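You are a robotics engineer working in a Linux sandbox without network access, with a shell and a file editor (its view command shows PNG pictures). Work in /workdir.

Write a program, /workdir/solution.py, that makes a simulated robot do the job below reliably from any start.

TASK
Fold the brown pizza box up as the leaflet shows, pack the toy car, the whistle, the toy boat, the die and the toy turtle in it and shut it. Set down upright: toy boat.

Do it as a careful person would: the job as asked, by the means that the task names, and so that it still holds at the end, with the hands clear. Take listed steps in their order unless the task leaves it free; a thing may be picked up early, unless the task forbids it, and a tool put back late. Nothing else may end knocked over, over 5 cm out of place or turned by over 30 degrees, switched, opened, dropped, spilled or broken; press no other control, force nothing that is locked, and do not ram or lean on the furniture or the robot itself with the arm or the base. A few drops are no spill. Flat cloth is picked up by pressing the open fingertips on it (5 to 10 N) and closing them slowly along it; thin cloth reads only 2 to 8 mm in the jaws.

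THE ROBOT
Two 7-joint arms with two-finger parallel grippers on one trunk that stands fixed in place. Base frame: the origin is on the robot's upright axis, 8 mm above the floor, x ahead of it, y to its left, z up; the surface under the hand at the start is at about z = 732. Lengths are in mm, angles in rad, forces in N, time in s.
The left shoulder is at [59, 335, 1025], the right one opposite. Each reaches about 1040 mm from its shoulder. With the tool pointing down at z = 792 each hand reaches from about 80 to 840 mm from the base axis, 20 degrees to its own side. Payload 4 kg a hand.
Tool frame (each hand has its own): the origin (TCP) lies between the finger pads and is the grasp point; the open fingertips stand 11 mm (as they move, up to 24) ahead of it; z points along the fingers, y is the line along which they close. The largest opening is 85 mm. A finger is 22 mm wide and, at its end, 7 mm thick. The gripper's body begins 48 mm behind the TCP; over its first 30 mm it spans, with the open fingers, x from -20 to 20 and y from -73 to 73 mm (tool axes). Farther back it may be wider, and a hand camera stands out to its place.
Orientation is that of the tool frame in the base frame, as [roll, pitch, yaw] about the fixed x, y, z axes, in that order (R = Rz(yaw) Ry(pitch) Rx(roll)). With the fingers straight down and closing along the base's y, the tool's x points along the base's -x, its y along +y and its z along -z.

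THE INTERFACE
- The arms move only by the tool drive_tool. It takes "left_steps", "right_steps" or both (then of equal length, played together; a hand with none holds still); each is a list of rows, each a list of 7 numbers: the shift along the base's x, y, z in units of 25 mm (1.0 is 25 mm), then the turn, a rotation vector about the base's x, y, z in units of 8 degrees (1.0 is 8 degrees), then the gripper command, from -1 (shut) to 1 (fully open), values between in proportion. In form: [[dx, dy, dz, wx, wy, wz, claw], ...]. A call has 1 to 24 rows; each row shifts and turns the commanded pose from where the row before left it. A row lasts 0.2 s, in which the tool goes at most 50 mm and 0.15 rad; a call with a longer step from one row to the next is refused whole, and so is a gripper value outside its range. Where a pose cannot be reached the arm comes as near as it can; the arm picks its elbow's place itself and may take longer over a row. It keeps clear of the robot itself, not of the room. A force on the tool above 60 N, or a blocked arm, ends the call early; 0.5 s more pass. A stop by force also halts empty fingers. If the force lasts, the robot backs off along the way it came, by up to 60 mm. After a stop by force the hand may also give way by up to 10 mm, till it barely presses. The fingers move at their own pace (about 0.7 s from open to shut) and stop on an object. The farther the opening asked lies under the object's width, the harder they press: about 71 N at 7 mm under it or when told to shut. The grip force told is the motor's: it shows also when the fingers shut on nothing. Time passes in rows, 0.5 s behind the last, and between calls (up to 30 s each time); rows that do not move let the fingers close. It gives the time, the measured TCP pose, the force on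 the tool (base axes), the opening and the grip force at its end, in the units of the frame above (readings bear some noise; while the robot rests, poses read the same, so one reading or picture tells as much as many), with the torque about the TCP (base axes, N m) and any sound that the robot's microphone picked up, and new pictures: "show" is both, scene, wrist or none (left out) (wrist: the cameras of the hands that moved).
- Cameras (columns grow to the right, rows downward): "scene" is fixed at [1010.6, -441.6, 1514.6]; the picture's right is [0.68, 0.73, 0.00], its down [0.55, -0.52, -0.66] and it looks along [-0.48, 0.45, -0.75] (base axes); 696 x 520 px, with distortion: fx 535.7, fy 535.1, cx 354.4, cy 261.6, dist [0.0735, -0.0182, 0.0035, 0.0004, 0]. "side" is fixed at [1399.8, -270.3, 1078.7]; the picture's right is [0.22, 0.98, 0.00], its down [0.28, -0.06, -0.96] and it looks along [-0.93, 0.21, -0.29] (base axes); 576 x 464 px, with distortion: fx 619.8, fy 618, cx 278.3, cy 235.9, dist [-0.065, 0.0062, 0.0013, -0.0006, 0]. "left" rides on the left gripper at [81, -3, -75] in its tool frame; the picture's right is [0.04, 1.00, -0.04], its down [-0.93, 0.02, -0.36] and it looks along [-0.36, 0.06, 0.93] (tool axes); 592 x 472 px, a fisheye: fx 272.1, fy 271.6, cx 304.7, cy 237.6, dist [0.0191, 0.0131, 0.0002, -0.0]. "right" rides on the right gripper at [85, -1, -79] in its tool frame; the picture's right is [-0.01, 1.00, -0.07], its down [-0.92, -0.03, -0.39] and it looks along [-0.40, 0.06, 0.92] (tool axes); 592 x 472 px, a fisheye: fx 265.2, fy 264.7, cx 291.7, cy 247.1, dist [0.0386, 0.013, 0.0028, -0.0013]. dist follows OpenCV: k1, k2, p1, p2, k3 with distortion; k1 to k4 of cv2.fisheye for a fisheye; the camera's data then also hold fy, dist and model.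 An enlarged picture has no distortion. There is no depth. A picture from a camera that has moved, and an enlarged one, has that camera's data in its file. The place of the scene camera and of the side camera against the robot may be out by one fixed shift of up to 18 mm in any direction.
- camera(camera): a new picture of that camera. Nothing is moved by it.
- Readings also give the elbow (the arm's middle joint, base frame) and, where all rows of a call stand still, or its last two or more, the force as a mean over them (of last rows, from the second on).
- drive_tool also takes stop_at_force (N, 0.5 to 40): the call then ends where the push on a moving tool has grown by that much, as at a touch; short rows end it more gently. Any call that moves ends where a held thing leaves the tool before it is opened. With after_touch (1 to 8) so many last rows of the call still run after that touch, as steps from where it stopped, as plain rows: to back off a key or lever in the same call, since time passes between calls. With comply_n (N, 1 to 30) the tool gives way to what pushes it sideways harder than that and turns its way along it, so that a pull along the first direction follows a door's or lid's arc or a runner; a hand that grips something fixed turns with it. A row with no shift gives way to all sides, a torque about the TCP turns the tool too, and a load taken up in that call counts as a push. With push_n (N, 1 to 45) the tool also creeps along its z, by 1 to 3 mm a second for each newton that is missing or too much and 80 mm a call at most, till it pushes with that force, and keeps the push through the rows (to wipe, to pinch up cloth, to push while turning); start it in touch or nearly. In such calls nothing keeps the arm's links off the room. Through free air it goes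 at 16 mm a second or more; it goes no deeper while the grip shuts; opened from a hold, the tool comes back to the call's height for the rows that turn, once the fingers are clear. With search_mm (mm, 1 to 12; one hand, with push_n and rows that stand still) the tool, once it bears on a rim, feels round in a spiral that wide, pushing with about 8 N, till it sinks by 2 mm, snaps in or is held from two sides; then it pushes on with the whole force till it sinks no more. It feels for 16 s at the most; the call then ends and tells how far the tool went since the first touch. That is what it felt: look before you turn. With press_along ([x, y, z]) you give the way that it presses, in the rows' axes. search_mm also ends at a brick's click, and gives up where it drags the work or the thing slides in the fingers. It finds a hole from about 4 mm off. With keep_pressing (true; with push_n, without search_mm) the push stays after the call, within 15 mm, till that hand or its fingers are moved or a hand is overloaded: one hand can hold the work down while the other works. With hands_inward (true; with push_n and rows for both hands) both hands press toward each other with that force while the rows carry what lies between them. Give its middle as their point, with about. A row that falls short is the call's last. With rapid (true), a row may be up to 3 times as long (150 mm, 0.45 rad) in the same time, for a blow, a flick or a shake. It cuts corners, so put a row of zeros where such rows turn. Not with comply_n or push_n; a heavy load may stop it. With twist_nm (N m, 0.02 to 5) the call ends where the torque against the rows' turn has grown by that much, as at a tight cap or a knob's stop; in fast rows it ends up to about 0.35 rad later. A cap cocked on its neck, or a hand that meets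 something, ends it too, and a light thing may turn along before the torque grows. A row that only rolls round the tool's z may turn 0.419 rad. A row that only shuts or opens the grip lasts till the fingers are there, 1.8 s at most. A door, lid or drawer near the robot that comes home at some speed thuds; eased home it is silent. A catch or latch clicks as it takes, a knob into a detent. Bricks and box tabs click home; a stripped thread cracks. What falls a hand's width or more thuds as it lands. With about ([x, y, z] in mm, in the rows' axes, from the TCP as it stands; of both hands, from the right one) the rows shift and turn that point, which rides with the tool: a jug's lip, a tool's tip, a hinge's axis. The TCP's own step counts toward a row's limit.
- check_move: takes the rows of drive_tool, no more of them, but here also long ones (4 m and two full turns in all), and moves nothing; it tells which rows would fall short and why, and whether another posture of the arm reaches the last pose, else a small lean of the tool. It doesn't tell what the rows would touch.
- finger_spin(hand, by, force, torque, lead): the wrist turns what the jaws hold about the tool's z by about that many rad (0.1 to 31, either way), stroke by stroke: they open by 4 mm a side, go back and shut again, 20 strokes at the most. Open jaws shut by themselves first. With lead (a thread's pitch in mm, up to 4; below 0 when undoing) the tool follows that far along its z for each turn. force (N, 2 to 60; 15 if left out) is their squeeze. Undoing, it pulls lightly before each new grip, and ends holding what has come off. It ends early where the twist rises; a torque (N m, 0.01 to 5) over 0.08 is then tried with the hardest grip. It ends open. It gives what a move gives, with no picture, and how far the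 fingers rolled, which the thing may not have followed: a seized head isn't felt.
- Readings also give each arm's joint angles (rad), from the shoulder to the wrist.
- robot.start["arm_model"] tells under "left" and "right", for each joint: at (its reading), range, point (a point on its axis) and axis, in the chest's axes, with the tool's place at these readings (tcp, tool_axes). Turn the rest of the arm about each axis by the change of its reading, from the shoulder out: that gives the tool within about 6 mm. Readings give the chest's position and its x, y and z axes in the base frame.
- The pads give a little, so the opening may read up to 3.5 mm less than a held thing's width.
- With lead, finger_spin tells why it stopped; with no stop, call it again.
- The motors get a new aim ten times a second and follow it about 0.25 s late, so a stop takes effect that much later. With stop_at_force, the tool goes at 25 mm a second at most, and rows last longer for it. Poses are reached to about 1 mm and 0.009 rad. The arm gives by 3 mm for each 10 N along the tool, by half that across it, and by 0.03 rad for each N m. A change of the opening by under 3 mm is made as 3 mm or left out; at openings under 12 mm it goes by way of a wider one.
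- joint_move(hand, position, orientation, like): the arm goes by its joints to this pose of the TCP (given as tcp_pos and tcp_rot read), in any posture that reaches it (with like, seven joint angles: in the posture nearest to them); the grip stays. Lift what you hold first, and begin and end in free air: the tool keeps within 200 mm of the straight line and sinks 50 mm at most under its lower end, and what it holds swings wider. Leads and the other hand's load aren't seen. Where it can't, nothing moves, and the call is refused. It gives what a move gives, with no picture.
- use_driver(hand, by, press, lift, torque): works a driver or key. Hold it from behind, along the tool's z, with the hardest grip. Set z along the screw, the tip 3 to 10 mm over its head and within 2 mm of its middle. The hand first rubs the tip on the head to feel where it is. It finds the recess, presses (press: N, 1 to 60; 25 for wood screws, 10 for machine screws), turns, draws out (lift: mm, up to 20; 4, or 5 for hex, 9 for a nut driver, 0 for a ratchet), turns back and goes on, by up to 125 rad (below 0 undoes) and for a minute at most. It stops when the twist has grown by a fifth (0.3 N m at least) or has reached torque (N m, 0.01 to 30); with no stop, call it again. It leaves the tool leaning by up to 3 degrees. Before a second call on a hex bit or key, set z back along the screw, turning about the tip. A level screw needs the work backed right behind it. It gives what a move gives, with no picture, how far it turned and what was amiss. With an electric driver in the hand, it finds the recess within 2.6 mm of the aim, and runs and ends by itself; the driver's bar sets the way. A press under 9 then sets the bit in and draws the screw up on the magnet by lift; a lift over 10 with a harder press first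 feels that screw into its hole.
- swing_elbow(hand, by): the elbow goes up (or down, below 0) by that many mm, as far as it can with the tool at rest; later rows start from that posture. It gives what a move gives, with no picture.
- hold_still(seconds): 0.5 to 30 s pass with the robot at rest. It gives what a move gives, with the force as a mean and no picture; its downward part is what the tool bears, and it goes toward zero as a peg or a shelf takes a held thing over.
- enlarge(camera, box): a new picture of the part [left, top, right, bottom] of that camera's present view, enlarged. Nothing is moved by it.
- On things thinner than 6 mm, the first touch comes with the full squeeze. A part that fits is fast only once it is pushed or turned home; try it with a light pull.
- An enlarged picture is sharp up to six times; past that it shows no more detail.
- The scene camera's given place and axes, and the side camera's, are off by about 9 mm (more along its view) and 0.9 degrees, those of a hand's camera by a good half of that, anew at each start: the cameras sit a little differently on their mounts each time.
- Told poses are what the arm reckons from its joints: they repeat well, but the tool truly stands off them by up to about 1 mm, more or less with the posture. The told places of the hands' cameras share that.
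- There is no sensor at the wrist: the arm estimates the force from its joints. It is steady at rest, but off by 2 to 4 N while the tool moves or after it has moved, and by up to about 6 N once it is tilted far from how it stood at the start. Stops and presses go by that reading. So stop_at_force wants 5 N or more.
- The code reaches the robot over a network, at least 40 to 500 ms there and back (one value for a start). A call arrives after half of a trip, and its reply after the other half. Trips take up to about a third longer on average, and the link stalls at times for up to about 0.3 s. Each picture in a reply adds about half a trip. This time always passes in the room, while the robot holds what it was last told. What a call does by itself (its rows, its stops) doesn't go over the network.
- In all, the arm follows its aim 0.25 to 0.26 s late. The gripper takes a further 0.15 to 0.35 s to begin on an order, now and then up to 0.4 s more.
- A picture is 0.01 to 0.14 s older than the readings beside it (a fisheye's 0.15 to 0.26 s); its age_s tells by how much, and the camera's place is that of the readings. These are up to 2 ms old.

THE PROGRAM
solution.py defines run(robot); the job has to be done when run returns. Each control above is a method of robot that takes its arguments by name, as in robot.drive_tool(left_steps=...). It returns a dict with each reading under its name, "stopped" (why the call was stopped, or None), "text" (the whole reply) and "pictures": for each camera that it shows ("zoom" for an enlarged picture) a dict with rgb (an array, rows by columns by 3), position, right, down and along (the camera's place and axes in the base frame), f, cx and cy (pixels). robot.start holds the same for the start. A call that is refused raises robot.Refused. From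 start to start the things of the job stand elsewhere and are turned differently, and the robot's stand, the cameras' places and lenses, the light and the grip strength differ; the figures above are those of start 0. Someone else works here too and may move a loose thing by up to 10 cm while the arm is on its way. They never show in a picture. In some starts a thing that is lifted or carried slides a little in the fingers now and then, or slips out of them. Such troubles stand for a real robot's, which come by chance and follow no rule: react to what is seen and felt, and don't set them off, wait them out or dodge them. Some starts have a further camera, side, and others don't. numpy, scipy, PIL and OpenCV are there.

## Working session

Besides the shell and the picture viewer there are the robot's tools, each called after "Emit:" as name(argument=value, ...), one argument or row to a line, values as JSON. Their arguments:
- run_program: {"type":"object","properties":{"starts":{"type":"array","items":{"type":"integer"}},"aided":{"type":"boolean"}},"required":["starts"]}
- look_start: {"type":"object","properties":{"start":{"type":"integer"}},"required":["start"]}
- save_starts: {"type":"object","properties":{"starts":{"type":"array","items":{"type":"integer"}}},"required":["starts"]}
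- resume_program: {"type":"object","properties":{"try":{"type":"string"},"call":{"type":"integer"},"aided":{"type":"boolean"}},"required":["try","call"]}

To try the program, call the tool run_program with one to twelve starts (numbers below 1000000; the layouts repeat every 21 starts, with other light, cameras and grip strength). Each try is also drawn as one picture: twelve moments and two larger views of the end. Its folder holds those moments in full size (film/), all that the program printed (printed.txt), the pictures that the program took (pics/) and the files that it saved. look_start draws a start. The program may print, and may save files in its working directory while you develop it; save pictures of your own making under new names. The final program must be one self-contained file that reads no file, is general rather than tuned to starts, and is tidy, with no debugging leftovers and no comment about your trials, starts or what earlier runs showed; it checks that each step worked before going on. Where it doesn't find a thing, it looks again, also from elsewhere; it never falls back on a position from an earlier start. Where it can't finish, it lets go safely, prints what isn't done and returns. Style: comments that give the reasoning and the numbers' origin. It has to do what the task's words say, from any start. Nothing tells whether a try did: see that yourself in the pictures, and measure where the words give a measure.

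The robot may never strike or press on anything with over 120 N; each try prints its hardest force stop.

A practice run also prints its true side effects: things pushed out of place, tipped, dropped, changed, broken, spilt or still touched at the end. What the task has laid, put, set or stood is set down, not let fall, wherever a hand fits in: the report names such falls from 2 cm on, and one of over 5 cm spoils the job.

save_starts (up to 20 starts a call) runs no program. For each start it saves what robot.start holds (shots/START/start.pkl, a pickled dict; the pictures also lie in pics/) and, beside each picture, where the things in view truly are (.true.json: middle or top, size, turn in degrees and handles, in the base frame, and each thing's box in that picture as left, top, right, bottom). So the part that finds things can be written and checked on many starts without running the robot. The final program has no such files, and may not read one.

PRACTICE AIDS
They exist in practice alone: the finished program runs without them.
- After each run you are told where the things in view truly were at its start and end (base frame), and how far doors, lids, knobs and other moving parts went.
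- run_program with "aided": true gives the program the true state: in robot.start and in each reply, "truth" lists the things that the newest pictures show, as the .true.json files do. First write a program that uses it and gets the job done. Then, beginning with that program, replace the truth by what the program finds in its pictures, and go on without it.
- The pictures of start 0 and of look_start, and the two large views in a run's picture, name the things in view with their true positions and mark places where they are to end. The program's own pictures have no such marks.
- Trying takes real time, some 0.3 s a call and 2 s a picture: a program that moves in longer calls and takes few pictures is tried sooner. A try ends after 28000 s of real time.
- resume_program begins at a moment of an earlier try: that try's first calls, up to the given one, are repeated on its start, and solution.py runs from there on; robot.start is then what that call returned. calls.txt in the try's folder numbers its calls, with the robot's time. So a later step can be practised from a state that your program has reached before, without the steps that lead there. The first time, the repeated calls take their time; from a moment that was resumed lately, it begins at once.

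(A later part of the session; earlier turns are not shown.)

```bash
cd /workdir && cat dev/src/a_head.py && sed -n 1,420p dev/src/e_job.py
```

```text
"""Fold the pizza box as its leaflet shows, pack five toys in it and shut it.

The order is the leaflet's: sides, ears, front wall, inner wall, back wall, wings and
flap, then the toys, then the lid. One hand always holds the light box while the other
folds. Card springs back by nearly half, so each crease is bent well past square.

The box is followed by fitting a jointed model of it to the edges in the pictures. That
gives its place before each step and the angles of its creases after it.

Lengths are in mm and angles in degrees, but for the joints' (rad).
"""
import contextlib
import itertools
import re

import cv2
import numpy as np
from scipy.spatial.transform import Rotation

X, Y, Z = np.eye(3)
HANDS = ('left', 'right')
OTHER = {'left': 'right', 'right': 'left'}


class Failed(Exception):
    """A step did not work, or cannot be done safely."""


class NoWay(Failed):
    """An arm has no clear way to where it is wanted."""


def vec(*numbers):
    return np.array(numbers, float)


def unit(v):
    return v / np.linalg.norm(v)


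def cos_sin(degrees):
    return np.cos(np.radians(degrees)), np.sin(np.radians(degrees))


def turn(axis, degrees):
    """The matrix that turns about an axis."""
    return Rotation.from_rotvec(unit(axis) * np.radians(degrees)).as_matrix()


def towards(start, end, degrees):
    """The direction that lies so many degrees from one unit vector to a second, square one."""
    c, s = cos_sin(degrees)
    return c * start + s * end


def heading(way):
    return np.degrees(np.arctan2(way[1], way[0]))


def wrapped(degrees):
    return (degrees + 180) % 360 - 180


class Blocks:
    """Cuboids to keep clear of, each given as (middle, axes in columns, half sizes)."""

    def __init__(self, blocks):
        self.middles, self.axes, self.halves = (np.array(part, float) for part in zip(*blocks))

    def local(self, points):
        return (points - self.middles[:, None]) @ self.axes

    def distance(self, points):
        outside = np.maximum(0, abs(self.local(points)) - self.halves[:, None])
        return np.linalg.norm(outside, axis=2).min(axis=0)

    def hide(self, points, eye):
        """For each flat block and each point, whether the block lies between point and eye."""
        start, end = self.local(points), self.local(eye[None])
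        part = start[..., 2:] / (start - end)[..., 2:]
        return (abs(part[..., 0] - 0.5) < 0.5) & (
            abs(start + part * (end - start)) < self.halves[:, None]).all(axis=2)


# ---------------------------------------------------------------------------------------
# The job. A step writes its route as a function of what is free to choose (mostly how the
# hand leans), and the arm model picks from the choices.

FINGER = 11   # half a finger's width: its narrow faces lie so far from the tool's axis

# The creases' angles once the front wall is locked.
LOCKED = {'front': 90, 'rim': 83, 'inner': 97} | dict.fromkeys(
    itertools.product(('side', 'front ear', 'back ear'), (1, -1)), 89.5)


class Job:
    def __init__(self, robot):
        self.arms = Arms(robot)
        self.eyes = Eyes(robot, self.arms)
        self.holds = {}   # for a hand that holds something: how, and the pose in which it took hold
        self.place = None   # where the box stands for the work on its lid
        self.pressed_home = False   # whether the last go at the front wall or the lid got that far
        self.again = False   # whether the present step has been tried before
        # What a step is tried again after. The last two come of a picture with nothing to fit to.
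        self.troubles = Failed, robot.Refused, cv2.error, np.linalg.LinAlgError

    @property
    def box(self):
        return self.eyes.box

    def own_side(self, hand):
        """The sign of the box's x on this hand's side, and the way out there."""
        side = 1 if (self.box.x[1] > 0) == (hand == 'left') else -1
        return side, side * self.box.x

    def near(self):
        """The way along the box that leads towards the robot."""
        return -self.box.y * np.sign(self.box.y[0])

    def things(self, but=None):
        """What a hand keeps clear of. The table counts as 6 mm lower and the box's base not at
        all, since the fingers have to come near them."""
        table = self.box(0, 0, -56), np.eye(3), vec(2000, 2000, 50)
        toys = [toy.block() for name, toy in self.eyes.toys.items() if name != but]
        return Blocks([table] + self.box.blocks()[1:] + toys)

    def start(self, hand, route, *choices, crowded=False):
        """Go to the start of the best route among all combinations of the choices. Crowded means
        that the left arm will come over the box's middle while this one stays."""
        routes = itertools.starmap(route, itertools.product(*choices))
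        self.arms.left_needs = self.box.origin[1] - 180 if crowded else None
        return self.arms.prepare(hand, routes, self.things())

    def approach(self, go, *how, **more):
        """Go to a box that no hand holds, and go anew if it has been moved meanwhile."""
        for _ in range(4):
            was, legs = self.box, go(*how, **more)
            self.eyes.look()
            if was.shift_to(self.box) < 5:
                return legs
        raise Failed('the box does not stay where it is')

    def hover(self, hand, tip, cameras):
        """Wait at a place with the fingers shut and down, or leaned as far as the reach wants."""
        home = unit((self.arms.chains[hand].shoulder - tip) * (1, 1, 0))
        self.start(hand, lambda lean, camera: [[(tip, leaned(upright(camera), home, lean), 0)]],
                   (0, 12, 24, 36, 48), cameras)

    def stand_aside(self, hand):
        side, out = self.own_side(hand)
        self.hover(hand, self.box(side * 165, 0, 130) + 40 * self.near(), [out])

    def park(self, hand, farther=0):
        """Leave the table to the other hand. The left one waits above the leaflet's top."""
        if hand == 'left':
            tip, cameras = vec(400, self.box.origin[1] + 360 + farther, self.box.origin[2] + 320), [Y, X]
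        else:
            tip, cameras = vec(450, self.box.origin[1] - 330, self.box.origin[2] + 250), [-Y, X]
        self.hover(hand, tip, cameras)
        if self.arms.unwind(hand):
            self.hover(hand, tip, cameras)

    def draw_back(self, hand, opening=None):
        """Open the fingers if asked, then draw them straight back, or as straight as the reach allows."""
        if opening:
            self.arms.grip(hand, opening)
        tcp, axes, _ = self.arms.told[hand]
        wrist = tcp - (WRIST + 70) * axes[:, 2] - self.arms.chains[hand].shoulder
        within = unit(wrist) * np.clip(np.linalg.norm(wrist), 262, 728)
        self.arms.shift(hand, -70 * axes[:, 2] + within - wrist, step=20)

    def let_go(self, hand):
        """End a hold. A press is undone the way it was made, or the pads drag the box along. What
        has been lifted is first set down, as level and as low as it was taken."""
        if hand not in self.holds:
            return
        (how, taken), (tip, axes, opening) = self.holds.pop(hand), self.arms.pose(hand)
        if 'press' in how:
            self.arms.follow(hand, [taken, shifted(taken, 5 * Z)], step=12)
            return self.draw_back(hand)
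        if tip[2] > taken[0][2] + 3 and self.arms.opening(hand) > 1:
            level = turn(Z, tilt_and_yaw(axes)[1] - tilt_and_yaw(taken[1])[1]) @ taken[1]
            self.arms.follow(hand, [(vec(*tip[:2], taken[0][2]), level, opening)], 5, carrying=True, stop_at_force=12)
        self.draw_back(hand, self.arms.opening(hand) + 12)

    def pinch(self, hand, thinnest, thickest, what, pose=None):
        """Shut the fingers and see that something of the right thickness is between them. The pose
        is where they are to end on a thick thing."""
        self.arms.follow(hand, [pose or opened(self.arms.pose(hand), 0)] * 2, carrying=True)
        if not thinnest < self.arms.opening(hand) < thickest:
            raise Failed(f'the {hand} hand did not get hold of {what}')

    def clear_hands(self):
        """Get both hands out of whatever they were at, the one that holds the box last. If an arm
        has met something, that may have been the leaflet."""
        arms = self.arms
        if not arms.leaflet:
            return
        for hand in sorted(HANDS, key=lambda either: either in self.holds):
            if hand in self.holds:
                self.let_go(hand)
            elif self.things().distance(arms.tip(hand)[None])[0] < 45:
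                pinching = arms.opening(hand) > arms.pose(hand)[2] + 1
                self.draw_back(hand, min(85, arms.opening(hand) + 16) if pinching else None)
        waiting = sorted(HANDS, key=lambda either: -arms.tip(either)[2])
        for hand in 2 * waiting:   # twice round, as one arm may be in the other's way
            with contextlib.suppress(NoWay):
                if hand in waiting:
                    self.park(hand)
                    waiting.remove(hand)
        for hand in waiting:   # it stands too near something for any way to count as clear
            arms.shift(hand, 30 * Z + 60 * unit(arms.chains[hand].shoulder - arms.tip(hand)), stop_at_force=15)
            self.park(hand)
        if arms.knocked:
            self.eyes.check_leaflet()
            arms.knocked = False

    def repeat(self, done, step, *how):
        """Do a step till it is seen to be done. After a miss the hands get out of the way, which
        also gives a second look from elsewhere before the step is tried again."""
        for self.again in [False] + 5 * [True]:
            try:
                if self.again:
                    self.clear_hands()
                    if done():
                        return
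                step(*how)
                if done():
                    return
                raise Failed('it did not come out right')
            except self.troubles as trouble:
                why = str(trouble)
                log('RETRY', step.__name__, how, why, trace(trouble))  #DEV
        raise Failed(why)

    def fold(self, name, usual, least, step, *how):
        """Repeat a step till a crease, left alone, rests at the least angle or more. After two
        looks and a second go, the 5 degrees by which the measure may be off are let pass."""
        limits = itertools.chain([least, least], itertools.repeat(least - 5))

        def done():
            self.eyes.look({name: usual})
            return self.box.folds[name] >= next(limits)

        self.repeat(done, step, *how)

    # --- Finding the work ---------------------------------------------------------------

    def survey(self):
        """Find blank, leaflet and toys, and learn how the cameras sit on their mounts: a hand
        turned half round sees the blank off by as much the other way."""
        arms, eyes = self.arms, self.eyes
        if self.again and not arms.leaflet:
            arms.shift('right', vec(0, -60, 40))
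        eyes.first_look()
        for hand in HANDS:
            arms.shift(hand, Z * max(0, self.box.origin[2] + 320 - arms.tip(hand)[2]))
        self.park('left')
        eyes.keep_view('scene')
        side, out = self.own_side('right')
        for way in (-1, 1):
            self.hover('right', self.box(-way * side * 55, 20, 190) + way * 40 * self.near(), [way * out])
            eyes.keep_view('right')
        eyes.calibrate()
        self.hover('right', self.box(0, 0, 26), [out])
        if not arms.shift('right', -44 * Z, 4, stop_at_force=6):
            raise Failed('the table is not where the pictures show it')
        table = arms.tip('right')[2] - CARD
        self.draw_back('right')
        self.stand_aside('right')
        self.hover('left', self.box(-side * 50, 0, 190) + 50 * self.near(), [-out])
        eyes.keep_view('left')
        eyes.calibrate(table)

    def look_down(self, x=0):
        self.park('left')
        self.hover('right', self.box.origin + (x, 45, 230), [-Y, X])

    def missing(self, names):
        """Look for toys, if need be also from above the box and beyond its ends. Gives those that
        do not show."""
        missing = self.eyes.find_toys(names)
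        for x in (0, 150, -150):
            if missing:
                self.look_down(x)
                missing = self.eyes.find_toys(missing)
        for name in missing:
            self.eyes.toys.pop(name, None)
        return missing

    def find_toy(self, name):
        if self.missing([name]):
            raise Failed(f'the {name} is not to be seen')

    def find_work(self):
        self.repeat(lambda: self.eyes.calibrated, self.survey)
        for name in TOYS:
            if name not in self.eyes.toys:
                self.find_toy(name)

    # --- Sides and ears -----------------------------------------------------------------

    def press_base(self, hand, how):
        """Pin the base to the table with the shut fingers, leaning out of the other hand's way.

        The arm is a spring of about 1.7 N/mm, so the depth asked for sets the force: 31 N near
        the middle against the push on a side's edge, 16 N farther out for the ears. Pressed down,
        the arm also pushes away from the robot, by a quarter of that.
        """
        if self.holds.get(hand, [None])[0] == how:
            return
        for either in HANDS:
            self.let_go(either)
        self.stand_aside(OTHER[hand])
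        x, depth = {'firm press': (15, 18), 'light press': (45, 8)}[how]

        def route(lean):
            box, (side, out) = self.box, self.own_side(hand)
            axes = leaned(leaned(upright(out), out, 25), self.near(), lean)
            return [[(box(side * x, 0, z), axes, 0) for z in (70, 12)],
                    [(box(side * x, 0, 6 - depth) - X * depth / 4, axes, 0)]]

        down, press = self.approach(self.start, hand, route, (0, 10, 20))
        self.arms.follow(hand, down[1:])
        self.holds[hand] = how, shifted(down[1], -5 * Z)
        self.arms.follow(hand, [shifted(down[1], -5 * Z)] + press, step=6)
        if self.arms.force(hand)[2] < depth / 2:
            raise Failed(f'the {hand} hand does not bear on the base')
        was = self.box
        self.eyes.look()
        if was.shift_to(self.box) > 20:
            raise Failed('the box has moved')

    def hold_side(self, hand, y, then):
        """Take hold of a standing side, with the camera away from the front wall. The function
        then makes the box's further way from the pose of that hold; this way is returned."""
        for either in HANDS:
            self.let_go(either)
        self.stand_aside(OTHER[hand])

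        def route(lean):
            box, (side, _) = self.box, self.own_side(hand)
            grip = box(side * HALF, y, 14), leaned(upright(box.y), box.y, lean), 36
            return [[shifted(grip, 56 * Z + 2 * side * box.x)], [grip], then(grip)]

        leans = (10, 18, 0, -8) if self.box.y[0] < 0 else (0, -8, -16)
        _, down, way = self.approach(self.start, hand, route, leans)
        self.arms.follow(hand, down, step=15)
        self.pinch(hand, 1, 6, 'the side')
        self.holds[hand] = 'side', down[0]
        return way

    def carried(self, pose, origin, yaw, pitch=0, pivot=0):
        """The pose of a hand that holds the box, once it has taken the box to that place and
        raised the lid's end by the pitch, about the line y = pivot."""
        goal = Box(origin, yaw)
        tip, axes = goal(*self.box.local(pose[0])), goal.axes @ self.box.axes.T @ pose[1]
        tilt, middle = turn(goal.x, pitch), goal(0, pivot, 0)
        return middle + tilt @ (tip - middle), tilt @ axes, 0

    def places_beside(self, hand, box):
        """Where along a flat side the upright hand reaches, with no toy under its fingers and its
        camera clear of the leaflet."""
        side, _ = self.own_side(hand)
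        toys = Blocks([self.eyes.leaflet] + [toy.block() for toy in self.eyes.toys.values()])
        places = []
        for y in (0, 20, -20, 40, -40):
            fingers = np.array([box(side * (SIDE_EDGE + x), y + along, 5)
                                for x in (5, 16, 27, 34) for along in (-28, -14, 0, 14, 28)])
            wrist, camera = box(side * (SIDE_EDGE + 5), y, 333), box(side * (SIDE_EDGE + 105), y, 105)
            if (toys.distance(fingers).min() > 5 and toys.distance(camera[None]) > 40
                    and np.linalg.norm(wrist - self.arms.chains[hand].shoulder) < 715):
                places.append(y)
        return places

    def make_room(self):
        """Slide the blank by its right side, if a toy lies too close to the left one or the far
        ears are a long reach. It goes no farther right than where that side lay, and so stays on
        the table."""
        box = self.box
        toys = np.array([toy.foot for toy in self.eyes.toys.values()])
        room = np.minimum(32, Blocks(box.blocks()).distance(toys) - 1)

        # Where the wrists will be for the ears and the front wall, and how far they reach with ease.
        wrists = [('left', 110, 110, 345, 760), ('left', 110, -110, 345, 760), ('right', 110, 110, 345, 700),
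                  ('right', 110, -110, 345, 700), ('right', 335, -85, 250, 715)]
        # Where the left camera will be for the ears; its middle is best 48 or more from the leaflet.
        cameras = [(self.own_side('left')[0] * 217, y, 108) for y in (105, -105)]

        def slid(move, part=1):
            return Box(box.origin + move * (part, part, 0), box.yaw + move[2] * part, box.folds)

        def cost(move):
            reaches = [np.linalg.norm(slid(move)(self.own_side(hand)[0] * x, y, z) - self.arms.chains[hand].shoulder)
                       - easy for hand, x, y, z, easy in wrists]
            tight = 48 - self.arms.leaflet.distance(np.array([slid(move)(*camera) for camera in cameras]))
            return 3 * np.maximum(0, [*reaches, *tight]).sum() + np.linalg.norm(move * (1, 2, 2)) + 30 * move.any()

        moves = itertools.product(range(-100, 26, 25), (0, -12, -24, -36), range(-32, 33, 8))
        for move in sorted(map(np.array, moves), key=cost):
            way = [slid(move, part) for part in (0.2, 0.4, 0.6, 0.8, 1)]
            if all(self.places_beside('left', there) for there in way[-2:]) and all(
                    (Blocks(there.blocks()).distance(toys) > room).all() for there in way):
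                break
        else:
            raise Failed('there is no room beside the left side')
        log('   plan room', move, 'score 20 cpu 0')  #DEV
        if move.any():
            slide = self.hold_side('right', 0, lambda grip: [self.carried(grip, at.origin, at.yaw) for at in way])
            self.arms.follow('right', slide, step=12, carrying=True)
            self.eyes.box = way[-1]
            self.let_go('right')

    def fold_side(self, hand, top):
        """Raise a flat side from the table and bend it over to the top angle.

        No finger fits under card that lies flat. So the narrow faces of both open fingers are
        pressed on its cut edge, 15 mm deep (about 18 N) or on a second go 18, and one of them rises
        with the edge by friction. 7 mm up the other one takes over, with its tip well below the edge.
        """
        self.eyes.find_toys(TOYS)
        if hand == 'left':
            self.make_room()
        self.press_base(OTHER[hand], 'firm press')
        box, (side, out), gap = self.box, self.own_side(hand), 40
        top += 6 * (box.folds['side', side] > 60)   # it has sprung back too far once
        deep = -18 if self.again else -15

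        def route(y):
            def on_edge(x_first, z_first, x_second, z_second):
                apart = (x_first - x_second) * out + (z_first - z_second) * Z
                across = unit(apart + np.sqrt((gap + 4) ** 2 - apart @ apart) * upright(out)[:, 1])
                camera = unit(np.cross(Z, across))
                middle = box(side * (SIDE_EDGE + (x_first + x_second) / 2), y, (z_first + z_second) / 2)
                return middle + FINGER * camera, np.stack([camera, across, np.cross(camera, across)], 1), gap

            def on_face(fold, opening=gap):
                c, s = cos_sin(fold)
                axes = leaned(upright(out), out, np.clip((fold - 60) / 3, 0, 20))
                touch = box(side * (HALF + 28 * c + 1.5 * s), y, 1.5 + 28 * s - 1.5 * c)
                return touch + FINGER * axes[:, 0], axes, opening

            back = [on_face(fold, gap + 6) for fold in (top, 120, 90)]
            return [[on_edge(7, 55, 11, 55), on_edge(7, 8, 11, 8)],
                    [on_edge(7, -2, 11, -2), on_edge(deep, -2, deep + 6, -2)],
                    [on_edge(deep, 7, deep + 6, 0), on_edge(deep, 7, deep, 0), on_edge(deep + 6, 7, deep, 0)],
                    [on_edge(deep + 4, 13, deep - 2, 13), on_edge(deep - 5, 18, deep - 5, 18)],
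                    [on_face(fold) for fold in np.linspace(75, top, 8)],
                    back + [shifted(back[-1], 25 * out + z * Z) for z in (12, 45)]]

        down, press, pry, under, over, away = self.start(hand, route, self.places_beside(hand, box))
        for way, step in ((down[1:], 40), (press, 4), (pry, 2), (under, 3), (over, 6)):
            self.arms.follow(hand, way, step)
        self.arms.wait(10)   # a crease that is held bent springs back some 12 degrees less
        self.arms.follow(hand, away, step=15)

    def fold_ear(self, hand, end, top):
        """Sweep an ear round its crease with the shut fingers, 36 mm out from it."""
        self.press_base(OTHER[hand], 'light press')
        box, (side, out) = self.box, self.own_side(hand)
        name = ('back ear' if end > 0 else 'front ear'), side
        top += 6 * (box.folds[name] > 60)
        up, inward = towards(out, Z, 82), towards(Z, -out, 82)

        def route(camera, lean):
            axes = leaned(leaned(upright(towards(out, self.near(), camera)), out, 10), unit(self.near() + out), lean)

            def on_ear(fold):
                along, face = towards(end * box.y, inward, fold), towards(-inward, end * box.y, fold)
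                finger = abs(face @ axes[:, :2]) @ (FINGER, 7.5) + max(0, 25 * face @ axes[:, 2])
                return box(side * HALF, end * EAR, 1.5) + 14 * up + 36 * along + (1.5 + finger) * face, axes, 0

            first = on_ear(min(-30, box.folds[name] - 14))
            return [[shifted(first, 55 * up)],
                    [first] + [on_ear(fold) for fold in np.linspace(0, top, 12)],
                    [on_ear(fold) for fold in (130, 105, 80, 55)] + [shifted(on_ear(55), 55 * up)]]

        _, sweep, away = self.start(hand, route, (0, -55, 55, -90), (0, 8, 16, 24))
        self.arms.follow(hand, sweep, step=20)
        self.arms.wait(3 if end > 0 else 1)
        self.arms.follow(hand, away, step=30)

    def square_side(self, hand):
        """Folding its ears pulls a side open by some degrees; a push to square takes that back."""
        self.press_base(OTHER[hand], 'light press')
        box, (side, out) = self.box, self.own_side(hand)

        def route(lean):
            axes = leaned(upright(out), self.near(), lean)
            return [[(box(side * x, -50, z), axes, 0)
                     for x, z in ((115, 70), (115, 25), (92, 25), (115, 25), (115, 70))]]

        way, = self.start(hand, route, (0, 10, 20))
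        self.arms.follow(hand, way[1:], step=20)

    def fold_sides(self):
        for hand, top in (('right', 161), ('left', 157)):
            self.fold(('side', self.own_side(hand)[0]), 85, 78, self.fold_side, hand, top)

    def fold_ears(self):
        """A back ear under some 80 degrees would prop the back wall open."""
        for hand in HANDS:
            side, _ = self.own_side(hand)
            self.box.folds['side', side] -= 5
```

```bash
cd /workdir && sed -n 420,800p dev/src/e_job.py
```

```text
            self.box.folds['side', side] -= 5
            self.fold(('back ear', side), 89, 80, self.fold_ear, hand, 1, 160)
            self.fold(('front ear', side), 83, 72, self.fold_ear, hand, -1, 155)
        self.fold(('side', side), 86, 80, self.square_side, 'right')

    # --- The front wall -----------------------------------------------------------------

    def roll_front(self):
        """Raise the front wall, roll the inner wall over the ears and press its tabs home.

        The left hand holds its side and tips the blank up on the lid's end, so that the right
        fingers, leaned to make a ramp, get under the front panel. They push it upright and its
        upper half over; then they open astride the wall and pinch the two layers together. The
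        pinch is low, as the tabs jam on the base if the inner wall is pushed near its top.
        """
        arms, hand, self.pressed_home = self.arms, 'right', False
        if self.again:
            self.square_side(hand)
        tipped = self.hold_side('left', 30, lambda grip: [
            self.carried(grip, self.box.origin, self.box.yaw, -pitch, 308) for pitch in np.arange(0, 8, 1.5)])
        self.eyes.look({('side', self.own_side('left')[0]): 90})
        box, (side, out) = self.box, self.own_side(hand)

        def on_inner(fold, reach=26):
            """y and z of a point on the inner wall's face. Three quarters of its fold are at
            the rim's first crease, till that is square."""
            (rim_c, rim_s), (c, s) = cos_sin(min(90, 0.75 * fold)), cos_sin(fold)
            return vec(-HALF + RIM * rim_s + reach * s - 1.5 * c, 1.5 + WALL + RIM * rim_c + reach * c + 1.5 * s)

        def finger_at(y, z, opening=0, lean=0, x=44):
            """The pose with the inner finger's tip there. The tab's middle is at x = 44."""
            c, s = cos_sin(lean)
            return (box(side * x, y - c * opening / 2, z + s * opening / 2),
                    leaned(leaned(upright(out), out, 7), box.y, lean), opening)

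        def rolling(fold, x):
            """Once the outer finger backs the wall, the inner one works its way down to 5 mm from the
            tab's end. It would stick and curl, so it rubs to and fro along the wall as it goes."""
            y, z = on_inner(fold, np.interp(fold, (105, 145), (30, 36)))
            return finger_at(y, z, y + 83.5, -6 * (fold < 115), x)

        together = ([*map(rolling, range(105, 151, 5), (44, 37, 30, 48, 30, 48, 30, 48, 30, 44))]
                    + [finger_at(opening - 83, 6, opening) for opening in (24, 20, 16, 12)])
        shut = finger_at(FRONT, 6)
        twist = [(shut[0], turn(Z, 38 * side) @ shut[1], 0), shut]

        def from_flat(skew):
            way = towards(out, self.near(), skew)
            lean = 6 * (skew > 20 and self.near() @ box.y > 0)

            def ramp(x, y, z):
                return box(side * x, y, z) - self.near() * 20 * cos_sin(skew)[1], leaned(upright(way), way, 45), 0

            lifting = [ramp(66, -HALF - 9 - 75 * c, max(12, 72 * s - 25.5))
                       for c, s in map(cos_sin, range(38, 87, 8))]
            astride = ([finger_at(*on_inner(100, 30), opening, 12) for opening in range(0, 49, 4)]
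                       + [finger_at(*on_inner(100, 30), 48, less) for less in (6, 0, -6)])
            return [[ramp(115, -155, 70), ramp(105, -155, 12)],
                    [ramp(66, -155, 12)],
                    lifting + [ramp(66, -98, 74), finger_at(*on_inner(0) - (11, 2), 0, lean)],
                    [finger_at(*on_inner(fold) - (7.5, 2), 0, lean) for fold in (20, 40, 60)]
                    + [finger_at(*on_inner(80, 28), 0, 6)] + astride,
                    together + twist]

        def from_half_rolled(lean):
            """Creases that have been folded once are too soft to pull the wall upright. So the
            fingers come open and askew, the outer one 15 mm lower, and that one pushes the wall."""
            axes = leaned(leaned(upright(towards(out, box.y, 35)), out, 25), box.y, lean)
            way = [(box(side * 44, y, z), axes, 64) for y, z in ((-145, 100), (-145, 41), (-80, 41), (-64, 35))]
            return [way[:2], way[2:], together + twist]

        if box.folds['inner']:
            down, over, _ = self.start(hand, from_half_rolled, (0, 6, -6))
            arms.follow(hand, down[1:], step=15)
        else:
            down, under, up, over, _ = self.start(hand, from_flat, (0, 15, -15, 24, -25))
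            arms.follow(hand, down[1:])
            arms.follow('left', tipped[1:], carrying=True)
            arms.follow(hand, under, step=10)
            arms.follow('left', tipped[-2::-1], carrying=True)
            arms.follow(hand, up, step=10)
            self.eyes.look({'front': 88})
            if self.box.folds['front'] < 60:
                raise Failed('the front wall has not come up')
        self.box.folds.update(rim=45, inner=42)
        arms.follow(hand, over, step=5)
        arms.follow(hand, together + [shut], step=4)
        if arms.grip(hand, 0) > 11:
            arms.follow(hand, twist)   # a weak grip stalls; twisted, the pads wedge the layers together
        self.pinch(hand, 7, 12, 'both layers of the front wall')
        self.draw_back(hand, 30)
        arms.follow(hand, [finger_at(FRONT, 78), finger_at(FRONT, 52)])
        # The tabs click at some 20 N on the wall's top. Aimed 22 mm under it, the hand presses with
        # twice that, which seats them fully and makes the rim square. Held so, the rim's crease
        # relaxes, and does not draw the tabs up again.
        arms.follow(hand, [finger_at(FRONT, 45 - 22)], step=4)
        arms.wait(30)
        self.pressed_home = True
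        arms.follow(hand, [finger_at(FRONT, 95)], step=12)
        self.let_go('left')

    def front_stands(self):
        """Both tabs must have been heard to click: jammed on the base, they keep the wall upright too.
        A wall that is not locked springs back to half its angles."""
        folds = self.box.folds
        if self.arms.clicks >= 2 and self.pressed_home:
            self.box.folds = folds | LOCKED
            self.eyes.look({'front': 90})
            if abs(self.box.folds['front'] - 90) <= 10:
                self.box.folds = folds | LOCKED
                return True
        self.box.folds = folds
        self.eyes.look({'front': 50})
        return False

    def fold_front(self):
        self.repeat(self.front_stands, self.roll_front)

    # --- Back wall, flap and wings ------------------------------------------------------

    def lid_is_flat(self):
        """Once it has been raised upright, it rests at about 40 degrees."""
        return self.box.folds['back'] < 27

    def along_lid(self, rise):
        return towards(self.box.y, Z, rise)

    def under_lid(self, hand, rise, lean, camera, reach=130, opening=85):
        """The pose that bears the straight lid, risen so far, on one finger under its wing's
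        edge. The other finger is then in front of it, ready to pinch."""
        side, out = self.own_side(hand)
        (c, s), (lean_c, lean_s) = cos_sin(rise), cos_sin(lean)
        x = np.interp(lean, (25, 35), (106, 100))
        below = ((110 - x) * lean_c + FINGER) / lean_s
        return (self.box(side * x, HALF + reach * c + 1.5 * s - opening / 2, 1.5 + reach * s - below),
                leaned(upright(camera * out), out, lean), opening)

    def lifting_legs(self, hand, lean, camera, first, reach=160):
        """Legs that come in beside the lid, go under it where it has risen to the first angle,
        and raise it upright. A low lid is taken far out, to stay above the toys."""
        out = self.own_side(hand)[1]
        up = [self.under_lid(hand, rise, lean, camera, np.interp(rise, (30, 70), (reach, 130)))
              for rise in np.linspace(first, 92, 10)]
        return [[shifted(up[0], 28 * out + z * Z) for z in (60, 0)], up[:1], up[1:]]

    def hold_front(self, hand, x=50, leans=(25, 15, 35)):
        """Take over the hold on the front wall, leaning out of the other hand's way."""
        def route(lean, camera):
            box, (side, out) = self.box, self.own_side(hand)
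            axes = leaned(upright(camera * out), out, lean)
            return [[(box(side * x, FRONT, z), axes, 36)] for z in (80, 10 + lean / 2)]

        if hand not in self.holds:
            _, down = self.approach(self.start, hand, route, leans, (1, -1), crowded=True)
            self.arms.follow(hand, down, step=20)
            self.pinch(hand, 7, 12, 'the front wall')
            self.holds[hand] = 'front', down[0]
        self.let_go(OTHER[hand])

    def settle(self, hand):
        """Work on the lid rolls the box by a few degrees in the hand that holds it. Loosened
        for a moment, that hand lets it lie flat again."""
        self.arms.grip(hand, 22)
        self.pinch(hand, 7, 12, 'the front wall')

    def work_place(self):
        """Where to stand the box for the rest: near where it is and clear of the toys, far enough
        out for the arms to work on the lid, and near enough to reach the front wall."""
        box = self.box
        toys = np.reshape([toy.foot for toy in self.eyes.toys.values() if not box.over_base(toy.foot)], (-1, 3))
        best = 590 - abs(box.origin[1] + 80) / 5

        def cost(place):
            gaps = np.linalg.norm(np.maximum(0, abs(toys - place)[:, :2] - 83), axis=1)
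            return (abs(place[0] - best) + abs(place[1] - box.origin[1] + 10) / 2
                    + 5 * np.maximum(0, 55 - gaps).sum())

        return min((vec(best + x, box.origin[1] + y, box.origin[2])
                    for x in range(-60, 11, 10) for y in (0, -10, -20, -30)), key=cost)

    def turn_round(self):
        """Take the box by its front wall and turn its lid towards the robot: the arms do not reach
        over a lid that stands on the far side. It turns clockwise, away from the leaflet. While the
        lid is flat, the box is lifted and tipped to clear the toys. Returns the way that sets it down."""
        self.park('left')
        if self.place is None:
            self.eyes.find_toys(TOYS)
            self.place = Box(self.work_place(), 90)
        place, flat = self.place, self.lid_is_flat()

        def route(lean, first_pitch, swerve):
            box = self.box
            spin = (place.yaw - box.yaw + 250) % 360 - 250
            grip = box(-40, FRONT, 22), leaned(upright(-box.x), -box.x, lean), 36

            def at(part, lift):
                middle = box.origin + (place.origin - box.origin) * part - swerve * np.sin(np.pi * part) * (X + Y / 2)
                return self.carried(grip, middle + 32 * flat * lift * Z, box.yaw + spin * part,
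                                    flat * lift * (first_pitch + (8 - first_pitch) * part), -HALF)

            return [[shifted(grip, 60 * Z)], [grip],
                    [at(0, 0.3), at(0, 0.7)] + [at(part, 1) for part in np.linspace(0, 1, 3 + int(abs(spin) / 7))],
                    [at(1, lift) for lift in (0.7, 0.4, 0.2, 0.1, 0)]]

        choices = ([25], (8, 3), (0, 40, 80, 120, 160)) if flat else ((10, 0, 25), [0], [0])
        _, down, around, set_down = self.approach(self.start, 'right', route, *choices, crowded=flat)
        self.arms.follow('right', down, step=20)
        self.pinch('right', 7, 12, 'the front wall')
        self.holds['right'] = 'front', down[0]
        self.arms.follow('right', around, step=20, carrying=True)
        self.eyes.move_box(self.box, Box(place.origin, place.yaw, self.box.folds))
        return set_down

    def stand_box(self, yaw=90):
        """Stand the box at the work place, turned so, unless it is there already."""
        self.place = Box(self.place.origin, yaw)
        if self.box.shift_to(self.place) > 35:
            self.clear_hands()
            self.arms.follow('right', self.turn_round(), carrying=True)
            self.let_go('right')
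            self.eyes.look()

    def fold_flap(self, hand):
        """Raise the lid, which folds the back wall; then pinch the flap and twist it over. The
        lid is lowered meanwhile, so that the wrist need not turn so far. A lid that is still flat
        is laid on the finger, as the box is set down from its turn. It is borne near the box: that
        loads the back wall's crease 1.6 times as much as the lid's own, so it gives way first."""
        set_down = None
        if self.lid_is_flat():
            set_down = self.turn_round()
            self.box.folds['back'] = 25
        else:
            self.stand_box()
            self.hold_front(OTHER[hand], 40)
        arms, box, (side, out) = self.arms, self.box, self.own_side(hand)

        def route(lean, lowest, camera):
            def on_flap(rise, fold, opening=0):
                along = self.along_lid(rise + fold)
                return (box(side * 25, HALF, 1.5) + (WALL + LID) * self.along_lid(rise) + 15 * along,
                        coming_from(towards(along, out, 20), camera * out), opening)

            legs = self.lifting_legs(hand, lean, camera, *((33, 125) if set_down else (30, 160)))
            axes = legs[1][0][1]
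            onto = ([self.under_lid(hand, 90, lean, camera, opening=gap) for gap in (70, 55, 40, 30, 20)]
                    + [(box(side * x, HALF - 8.5, z), axes, 20) for x, z in ((90, 160), (62, 188), (48, 206))]
                    + [shifted(on_flap(90, 0, gap), -box.y * (gap - 3) / 2) for gap in (20, 12, 6)])
            free = on_flap(50, 70, 50)
            return legs + [onto, [on_flap(90, 0)],
                           [on_flap(90 + (lowest - 90) * part, 125 * part) for part in np.linspace(0.07, 1, 14)],
                           [on_flap(lowest + (50 - lowest) * part ** 2, 125 - 55 * part)
                            for part in np.linspace(0.2, 1, 6)] + [free, free, shifted(free, -50 * free[1][:, 2])]]

        beside, under, up, onto, grip, twist, away = self.start(hand, route, (38, 31, 25), (40, 30, 20), (-1, 1))
        arms.follow(hand, beside[1:])
        arms.follow(hand, under, step=10)
        if set_down:
            arms.follow(OTHER[hand], set_down, carrying=True)
        arms.follow(hand, up, step=15)
        arms.follow(hand, onto + grip, step=12)
        self.pinch(hand, 1, 6, 'the flap')
        arms.follow(hand, twist, step=15)
        arms.follow(hand, away, step=20)
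        box.folds['back'] = 38
        self.settle(OTHER[hand])

    def twist_wing(self, hand):
        """Raise the lid, pinch a wing and twist it in. The finger inside stops it near 120
        degrees, which leaves it about half folded."""
        self.stand_box()
        self.hold_front(OTHER[hand])
        arms, box, (side, out) = self.arms, self.box, self.own_side(hand)

        def route(lean, lowest, camera):
            def on_wing(rise, fold, opening=0):
                along = towards(out, self.along_lid(rise + 90), fold)
                return (box(side * WING, HALF, 1.5) + 122 * self.along_lid(rise) + 19 * along,
                        coming_from(towards(self.along_lid(rise), along, 45), camera * along), opening)

            free = on_wing(52, 58, 30)
            return self.lifting_legs(hand, lean, camera, min(32, box.folds['back'] - 8)) + [
                [shifted(on_wing(90, 0, gap), -box.y * (gap - 3) / 2) for gap in (85, 70, 55, 40, 30, 20, 12, 6)],
                [on_wing(90, 0)],
                [on_wing(90 + (lowest - 90) * part, 118 * part) for part in np.linspace(0.07, 1, 14)],
                [on_wing(lowest + (52 - lowest) * part, 118 - 60 * part) for part in np.linspace(0.15, 1, 7)]
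                + [free, free, shifted(free, -55 * free[1][:, 2])]]

        beside, under, up, onto, grip, twist, away = self.start(hand, route, (35, 25), (60, 45), (-1, 1))
        for way, step in ((beside[1:], 40), (under, 10), (up, 15), (onto + grip, 12)):
            arms.follow(hand, way, step)
        self.pinch(hand, 1, 6, 'a wing')
        arms.follow(hand, twist, step=15)
        arms.follow(hand, away, step=20)
        self.settle(OTHER[hand])

    def pinch_wing(self, hand):
        """Raise the lid on one finger and squeeze the half folded wing nearly flat on it with the
        other. Only a wing that then rests square goes inside the side when the lid shuts."""
        self.stand_box()
        self.hold_front(OTHER[hand])
        box, (side, out) = self.box, self.own_side(hand)

        def route(last_lean, camera):
            def fork(rise, fold):
                (c, s), (rise_c, rise_s) = cos_sin(fold), cos_sin(rise)
                behind = box(side * (WING - 24), HALF + 2 + 190 * rise_c, (WALL + LID) * rise_s - 36)
                span = out * (24 + 25 * c + 1.5 * s) + box.y * (1.5 * c - 25 * s - 2)
                way = side * unit(np.cross(Z, span))
                axes = leaned(upright(camera * way), way, np.interp(fold, (50, 158), (rise / 6 - 3, last_lean)))
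                return behind + span / 2 + FINGER * camera * axes[:, 0], axes, np.linalg.norm(span)

            up = [fork(rise, 50) for rise in np.linspace(min(40, box.folds['back'] - 4), 90, 8)]
            up = [shifted(up[0], 50 * out + 40 * Z), shifted(up[0], 40 * out)] + up
            squeeze = [fork(90, fold) for fold in np.linspace(60, 158, 9)]
            return [up, squeeze, [opened(pose, pose[2] + 4) for pose in (up + squeeze)[::-1]]]

        up, squeeze, away = self.start(hand, route, (35, 25), (1, -1))
        self.arms.follow(hand, up[1:], step=15)
        self.arms.follow(hand, squeeze, step=5)
        self.arms.grip(hand, 8.3)   # the wing is then at 162 degrees, and comes to rest at 95
        self.arms.wait(5)
        self.arms.follow(hand, away, step=20)
        self.settle(OTHER[hand])

    def square_wing(self, hand):
        self.fold(('wing', self.own_side(hand)[0]), 94, 88, self.pinch_wing, hand)

    def fold_lid(self):
        self.fold('flap', 62, 48, self.fold_flap, 'left')
        for hand in HANDS:
            self.fold(('wing', self.own_side(hand)[0]), 58, 44, self.twist_wing, hand)
            self.square_wing(hand)
        self.let_go('left')

    # --- Packing ------------------------------------------------------------------------

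    def grasps(self, hand, toy):
        """Routes that take a toy, each with how awkward it is, the least first. The hand leans
        about the line it closes along, so the pads stay flat on the toy. Where that does not bring
        it within reach, the toy is taken askew, by its ends, or with a lean to the side. That lifts one
        finger, which must still have 5 mm of the toy's flank: on a slope, it squeezes the toy out. A hold
        with which it can only be set down at a stopover counts as 40 degrees more of lean. Holds that right
        a capsized boat come before all others, and lean about as far as they will after."""
        home = unit((self.arms.chains[hand].shoulder - toy.foot) * (1, 1, 0))
        things = self.things(toy.name)
        # Unless the pads lie on the middle of the whistle's round barrel, they squeeze it out.
        middle = toy.foot - 9 * (toy.name == 'whistle') * turn(Z, toy.yaw)[:, 0]
        choices = itertools.product((0, 10, -10, 20, -20, 28, -28, 36, -36, 44, -44), (0, 20, -20),
                                    (1, 0), (0, 7, 14, 21, 28), (0, 1), (1, -1))

        def awkward(lean, skew, across, sideways, indirect, _):
            if toy.capsized and not (indirect or across):
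                return abs(abs(lean) - 31) + abs(skew) + 3 * sideways - 200
            return abs(lean) + abs(skew) + 3 * sideways + 55 * (toy.size[across] > toy.size[1]) + 40 * indirect

        for cost, lean, skew, across, sideways, indirect, camera in sorted((awkward(*c), *c) for c in choices):
            closing = turn(Z, toy.yaw + skew)[:, across]
            closing = closing * np.sign(closing @ home)
            along = np.cross(Z, closing)
            axes = leaned(leaned(upright(camera * along), along, lean), closing, sideways)
            width, foot = toy.size[across], (middle if across else toy.foot) + 9 * axes[:, 2] * (1, 1, 0)
            # The fingers' lowest corner stays 1.5 mm up, as the turtle is widest near the table.
            astride, grip = ((foot + Z * (1.5 + abs(axes[2, :2]) @ (FINGER, opening / 2 + 4)), axes, opening)
                             for opening in (width + 18 + abs(skew) / 3, width))
            above = shifted(astride, 35 * Z - 35 * axes[:, 2])
            lifted = (width + 4) * abs(axes[2, 1])
            if lifted < toy.flank(across) - 5 and self.arms.fits(hand, [above, astride], things) and any(
                    self.settings(hand, toy.gripped(axes), grip, self.stopovers if indirect else self.goals)):
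                yield cost, [[above], [shifted(astride, -18 * axes[:, 2]), astride], [grip],
                             [shifted(grip, 12 * Z), opened(above, width)]]

    def places(self, toy):
        """The toy at each place that is free for it in the box. Long toys go in the corners, which
        lie 12 mm inside the wings and the back wall, and 15 mm behind the flap, as that is bent
        inwards when it goes in. The die goes near the middle, and leaves room for a toy and the
        fingers in a corner that is still empty."""
        box, middle = self.box, vec(0, 7)
        taken = [(box.local(other.foot)[:2] - middle, other.half_extent(box.yaw))
                 for other in self.eyes.toys.values() if other.name != toy.name and box.over_base(other.foot)]
        corners = vec((1, 1), (1, -1), (-1, 1), (-1, -1))
        spins = sorted((wrapped(box.yaw + quarter - toy.yaw) for quarter in (0, 90, 180, 270)), key=abs)
```

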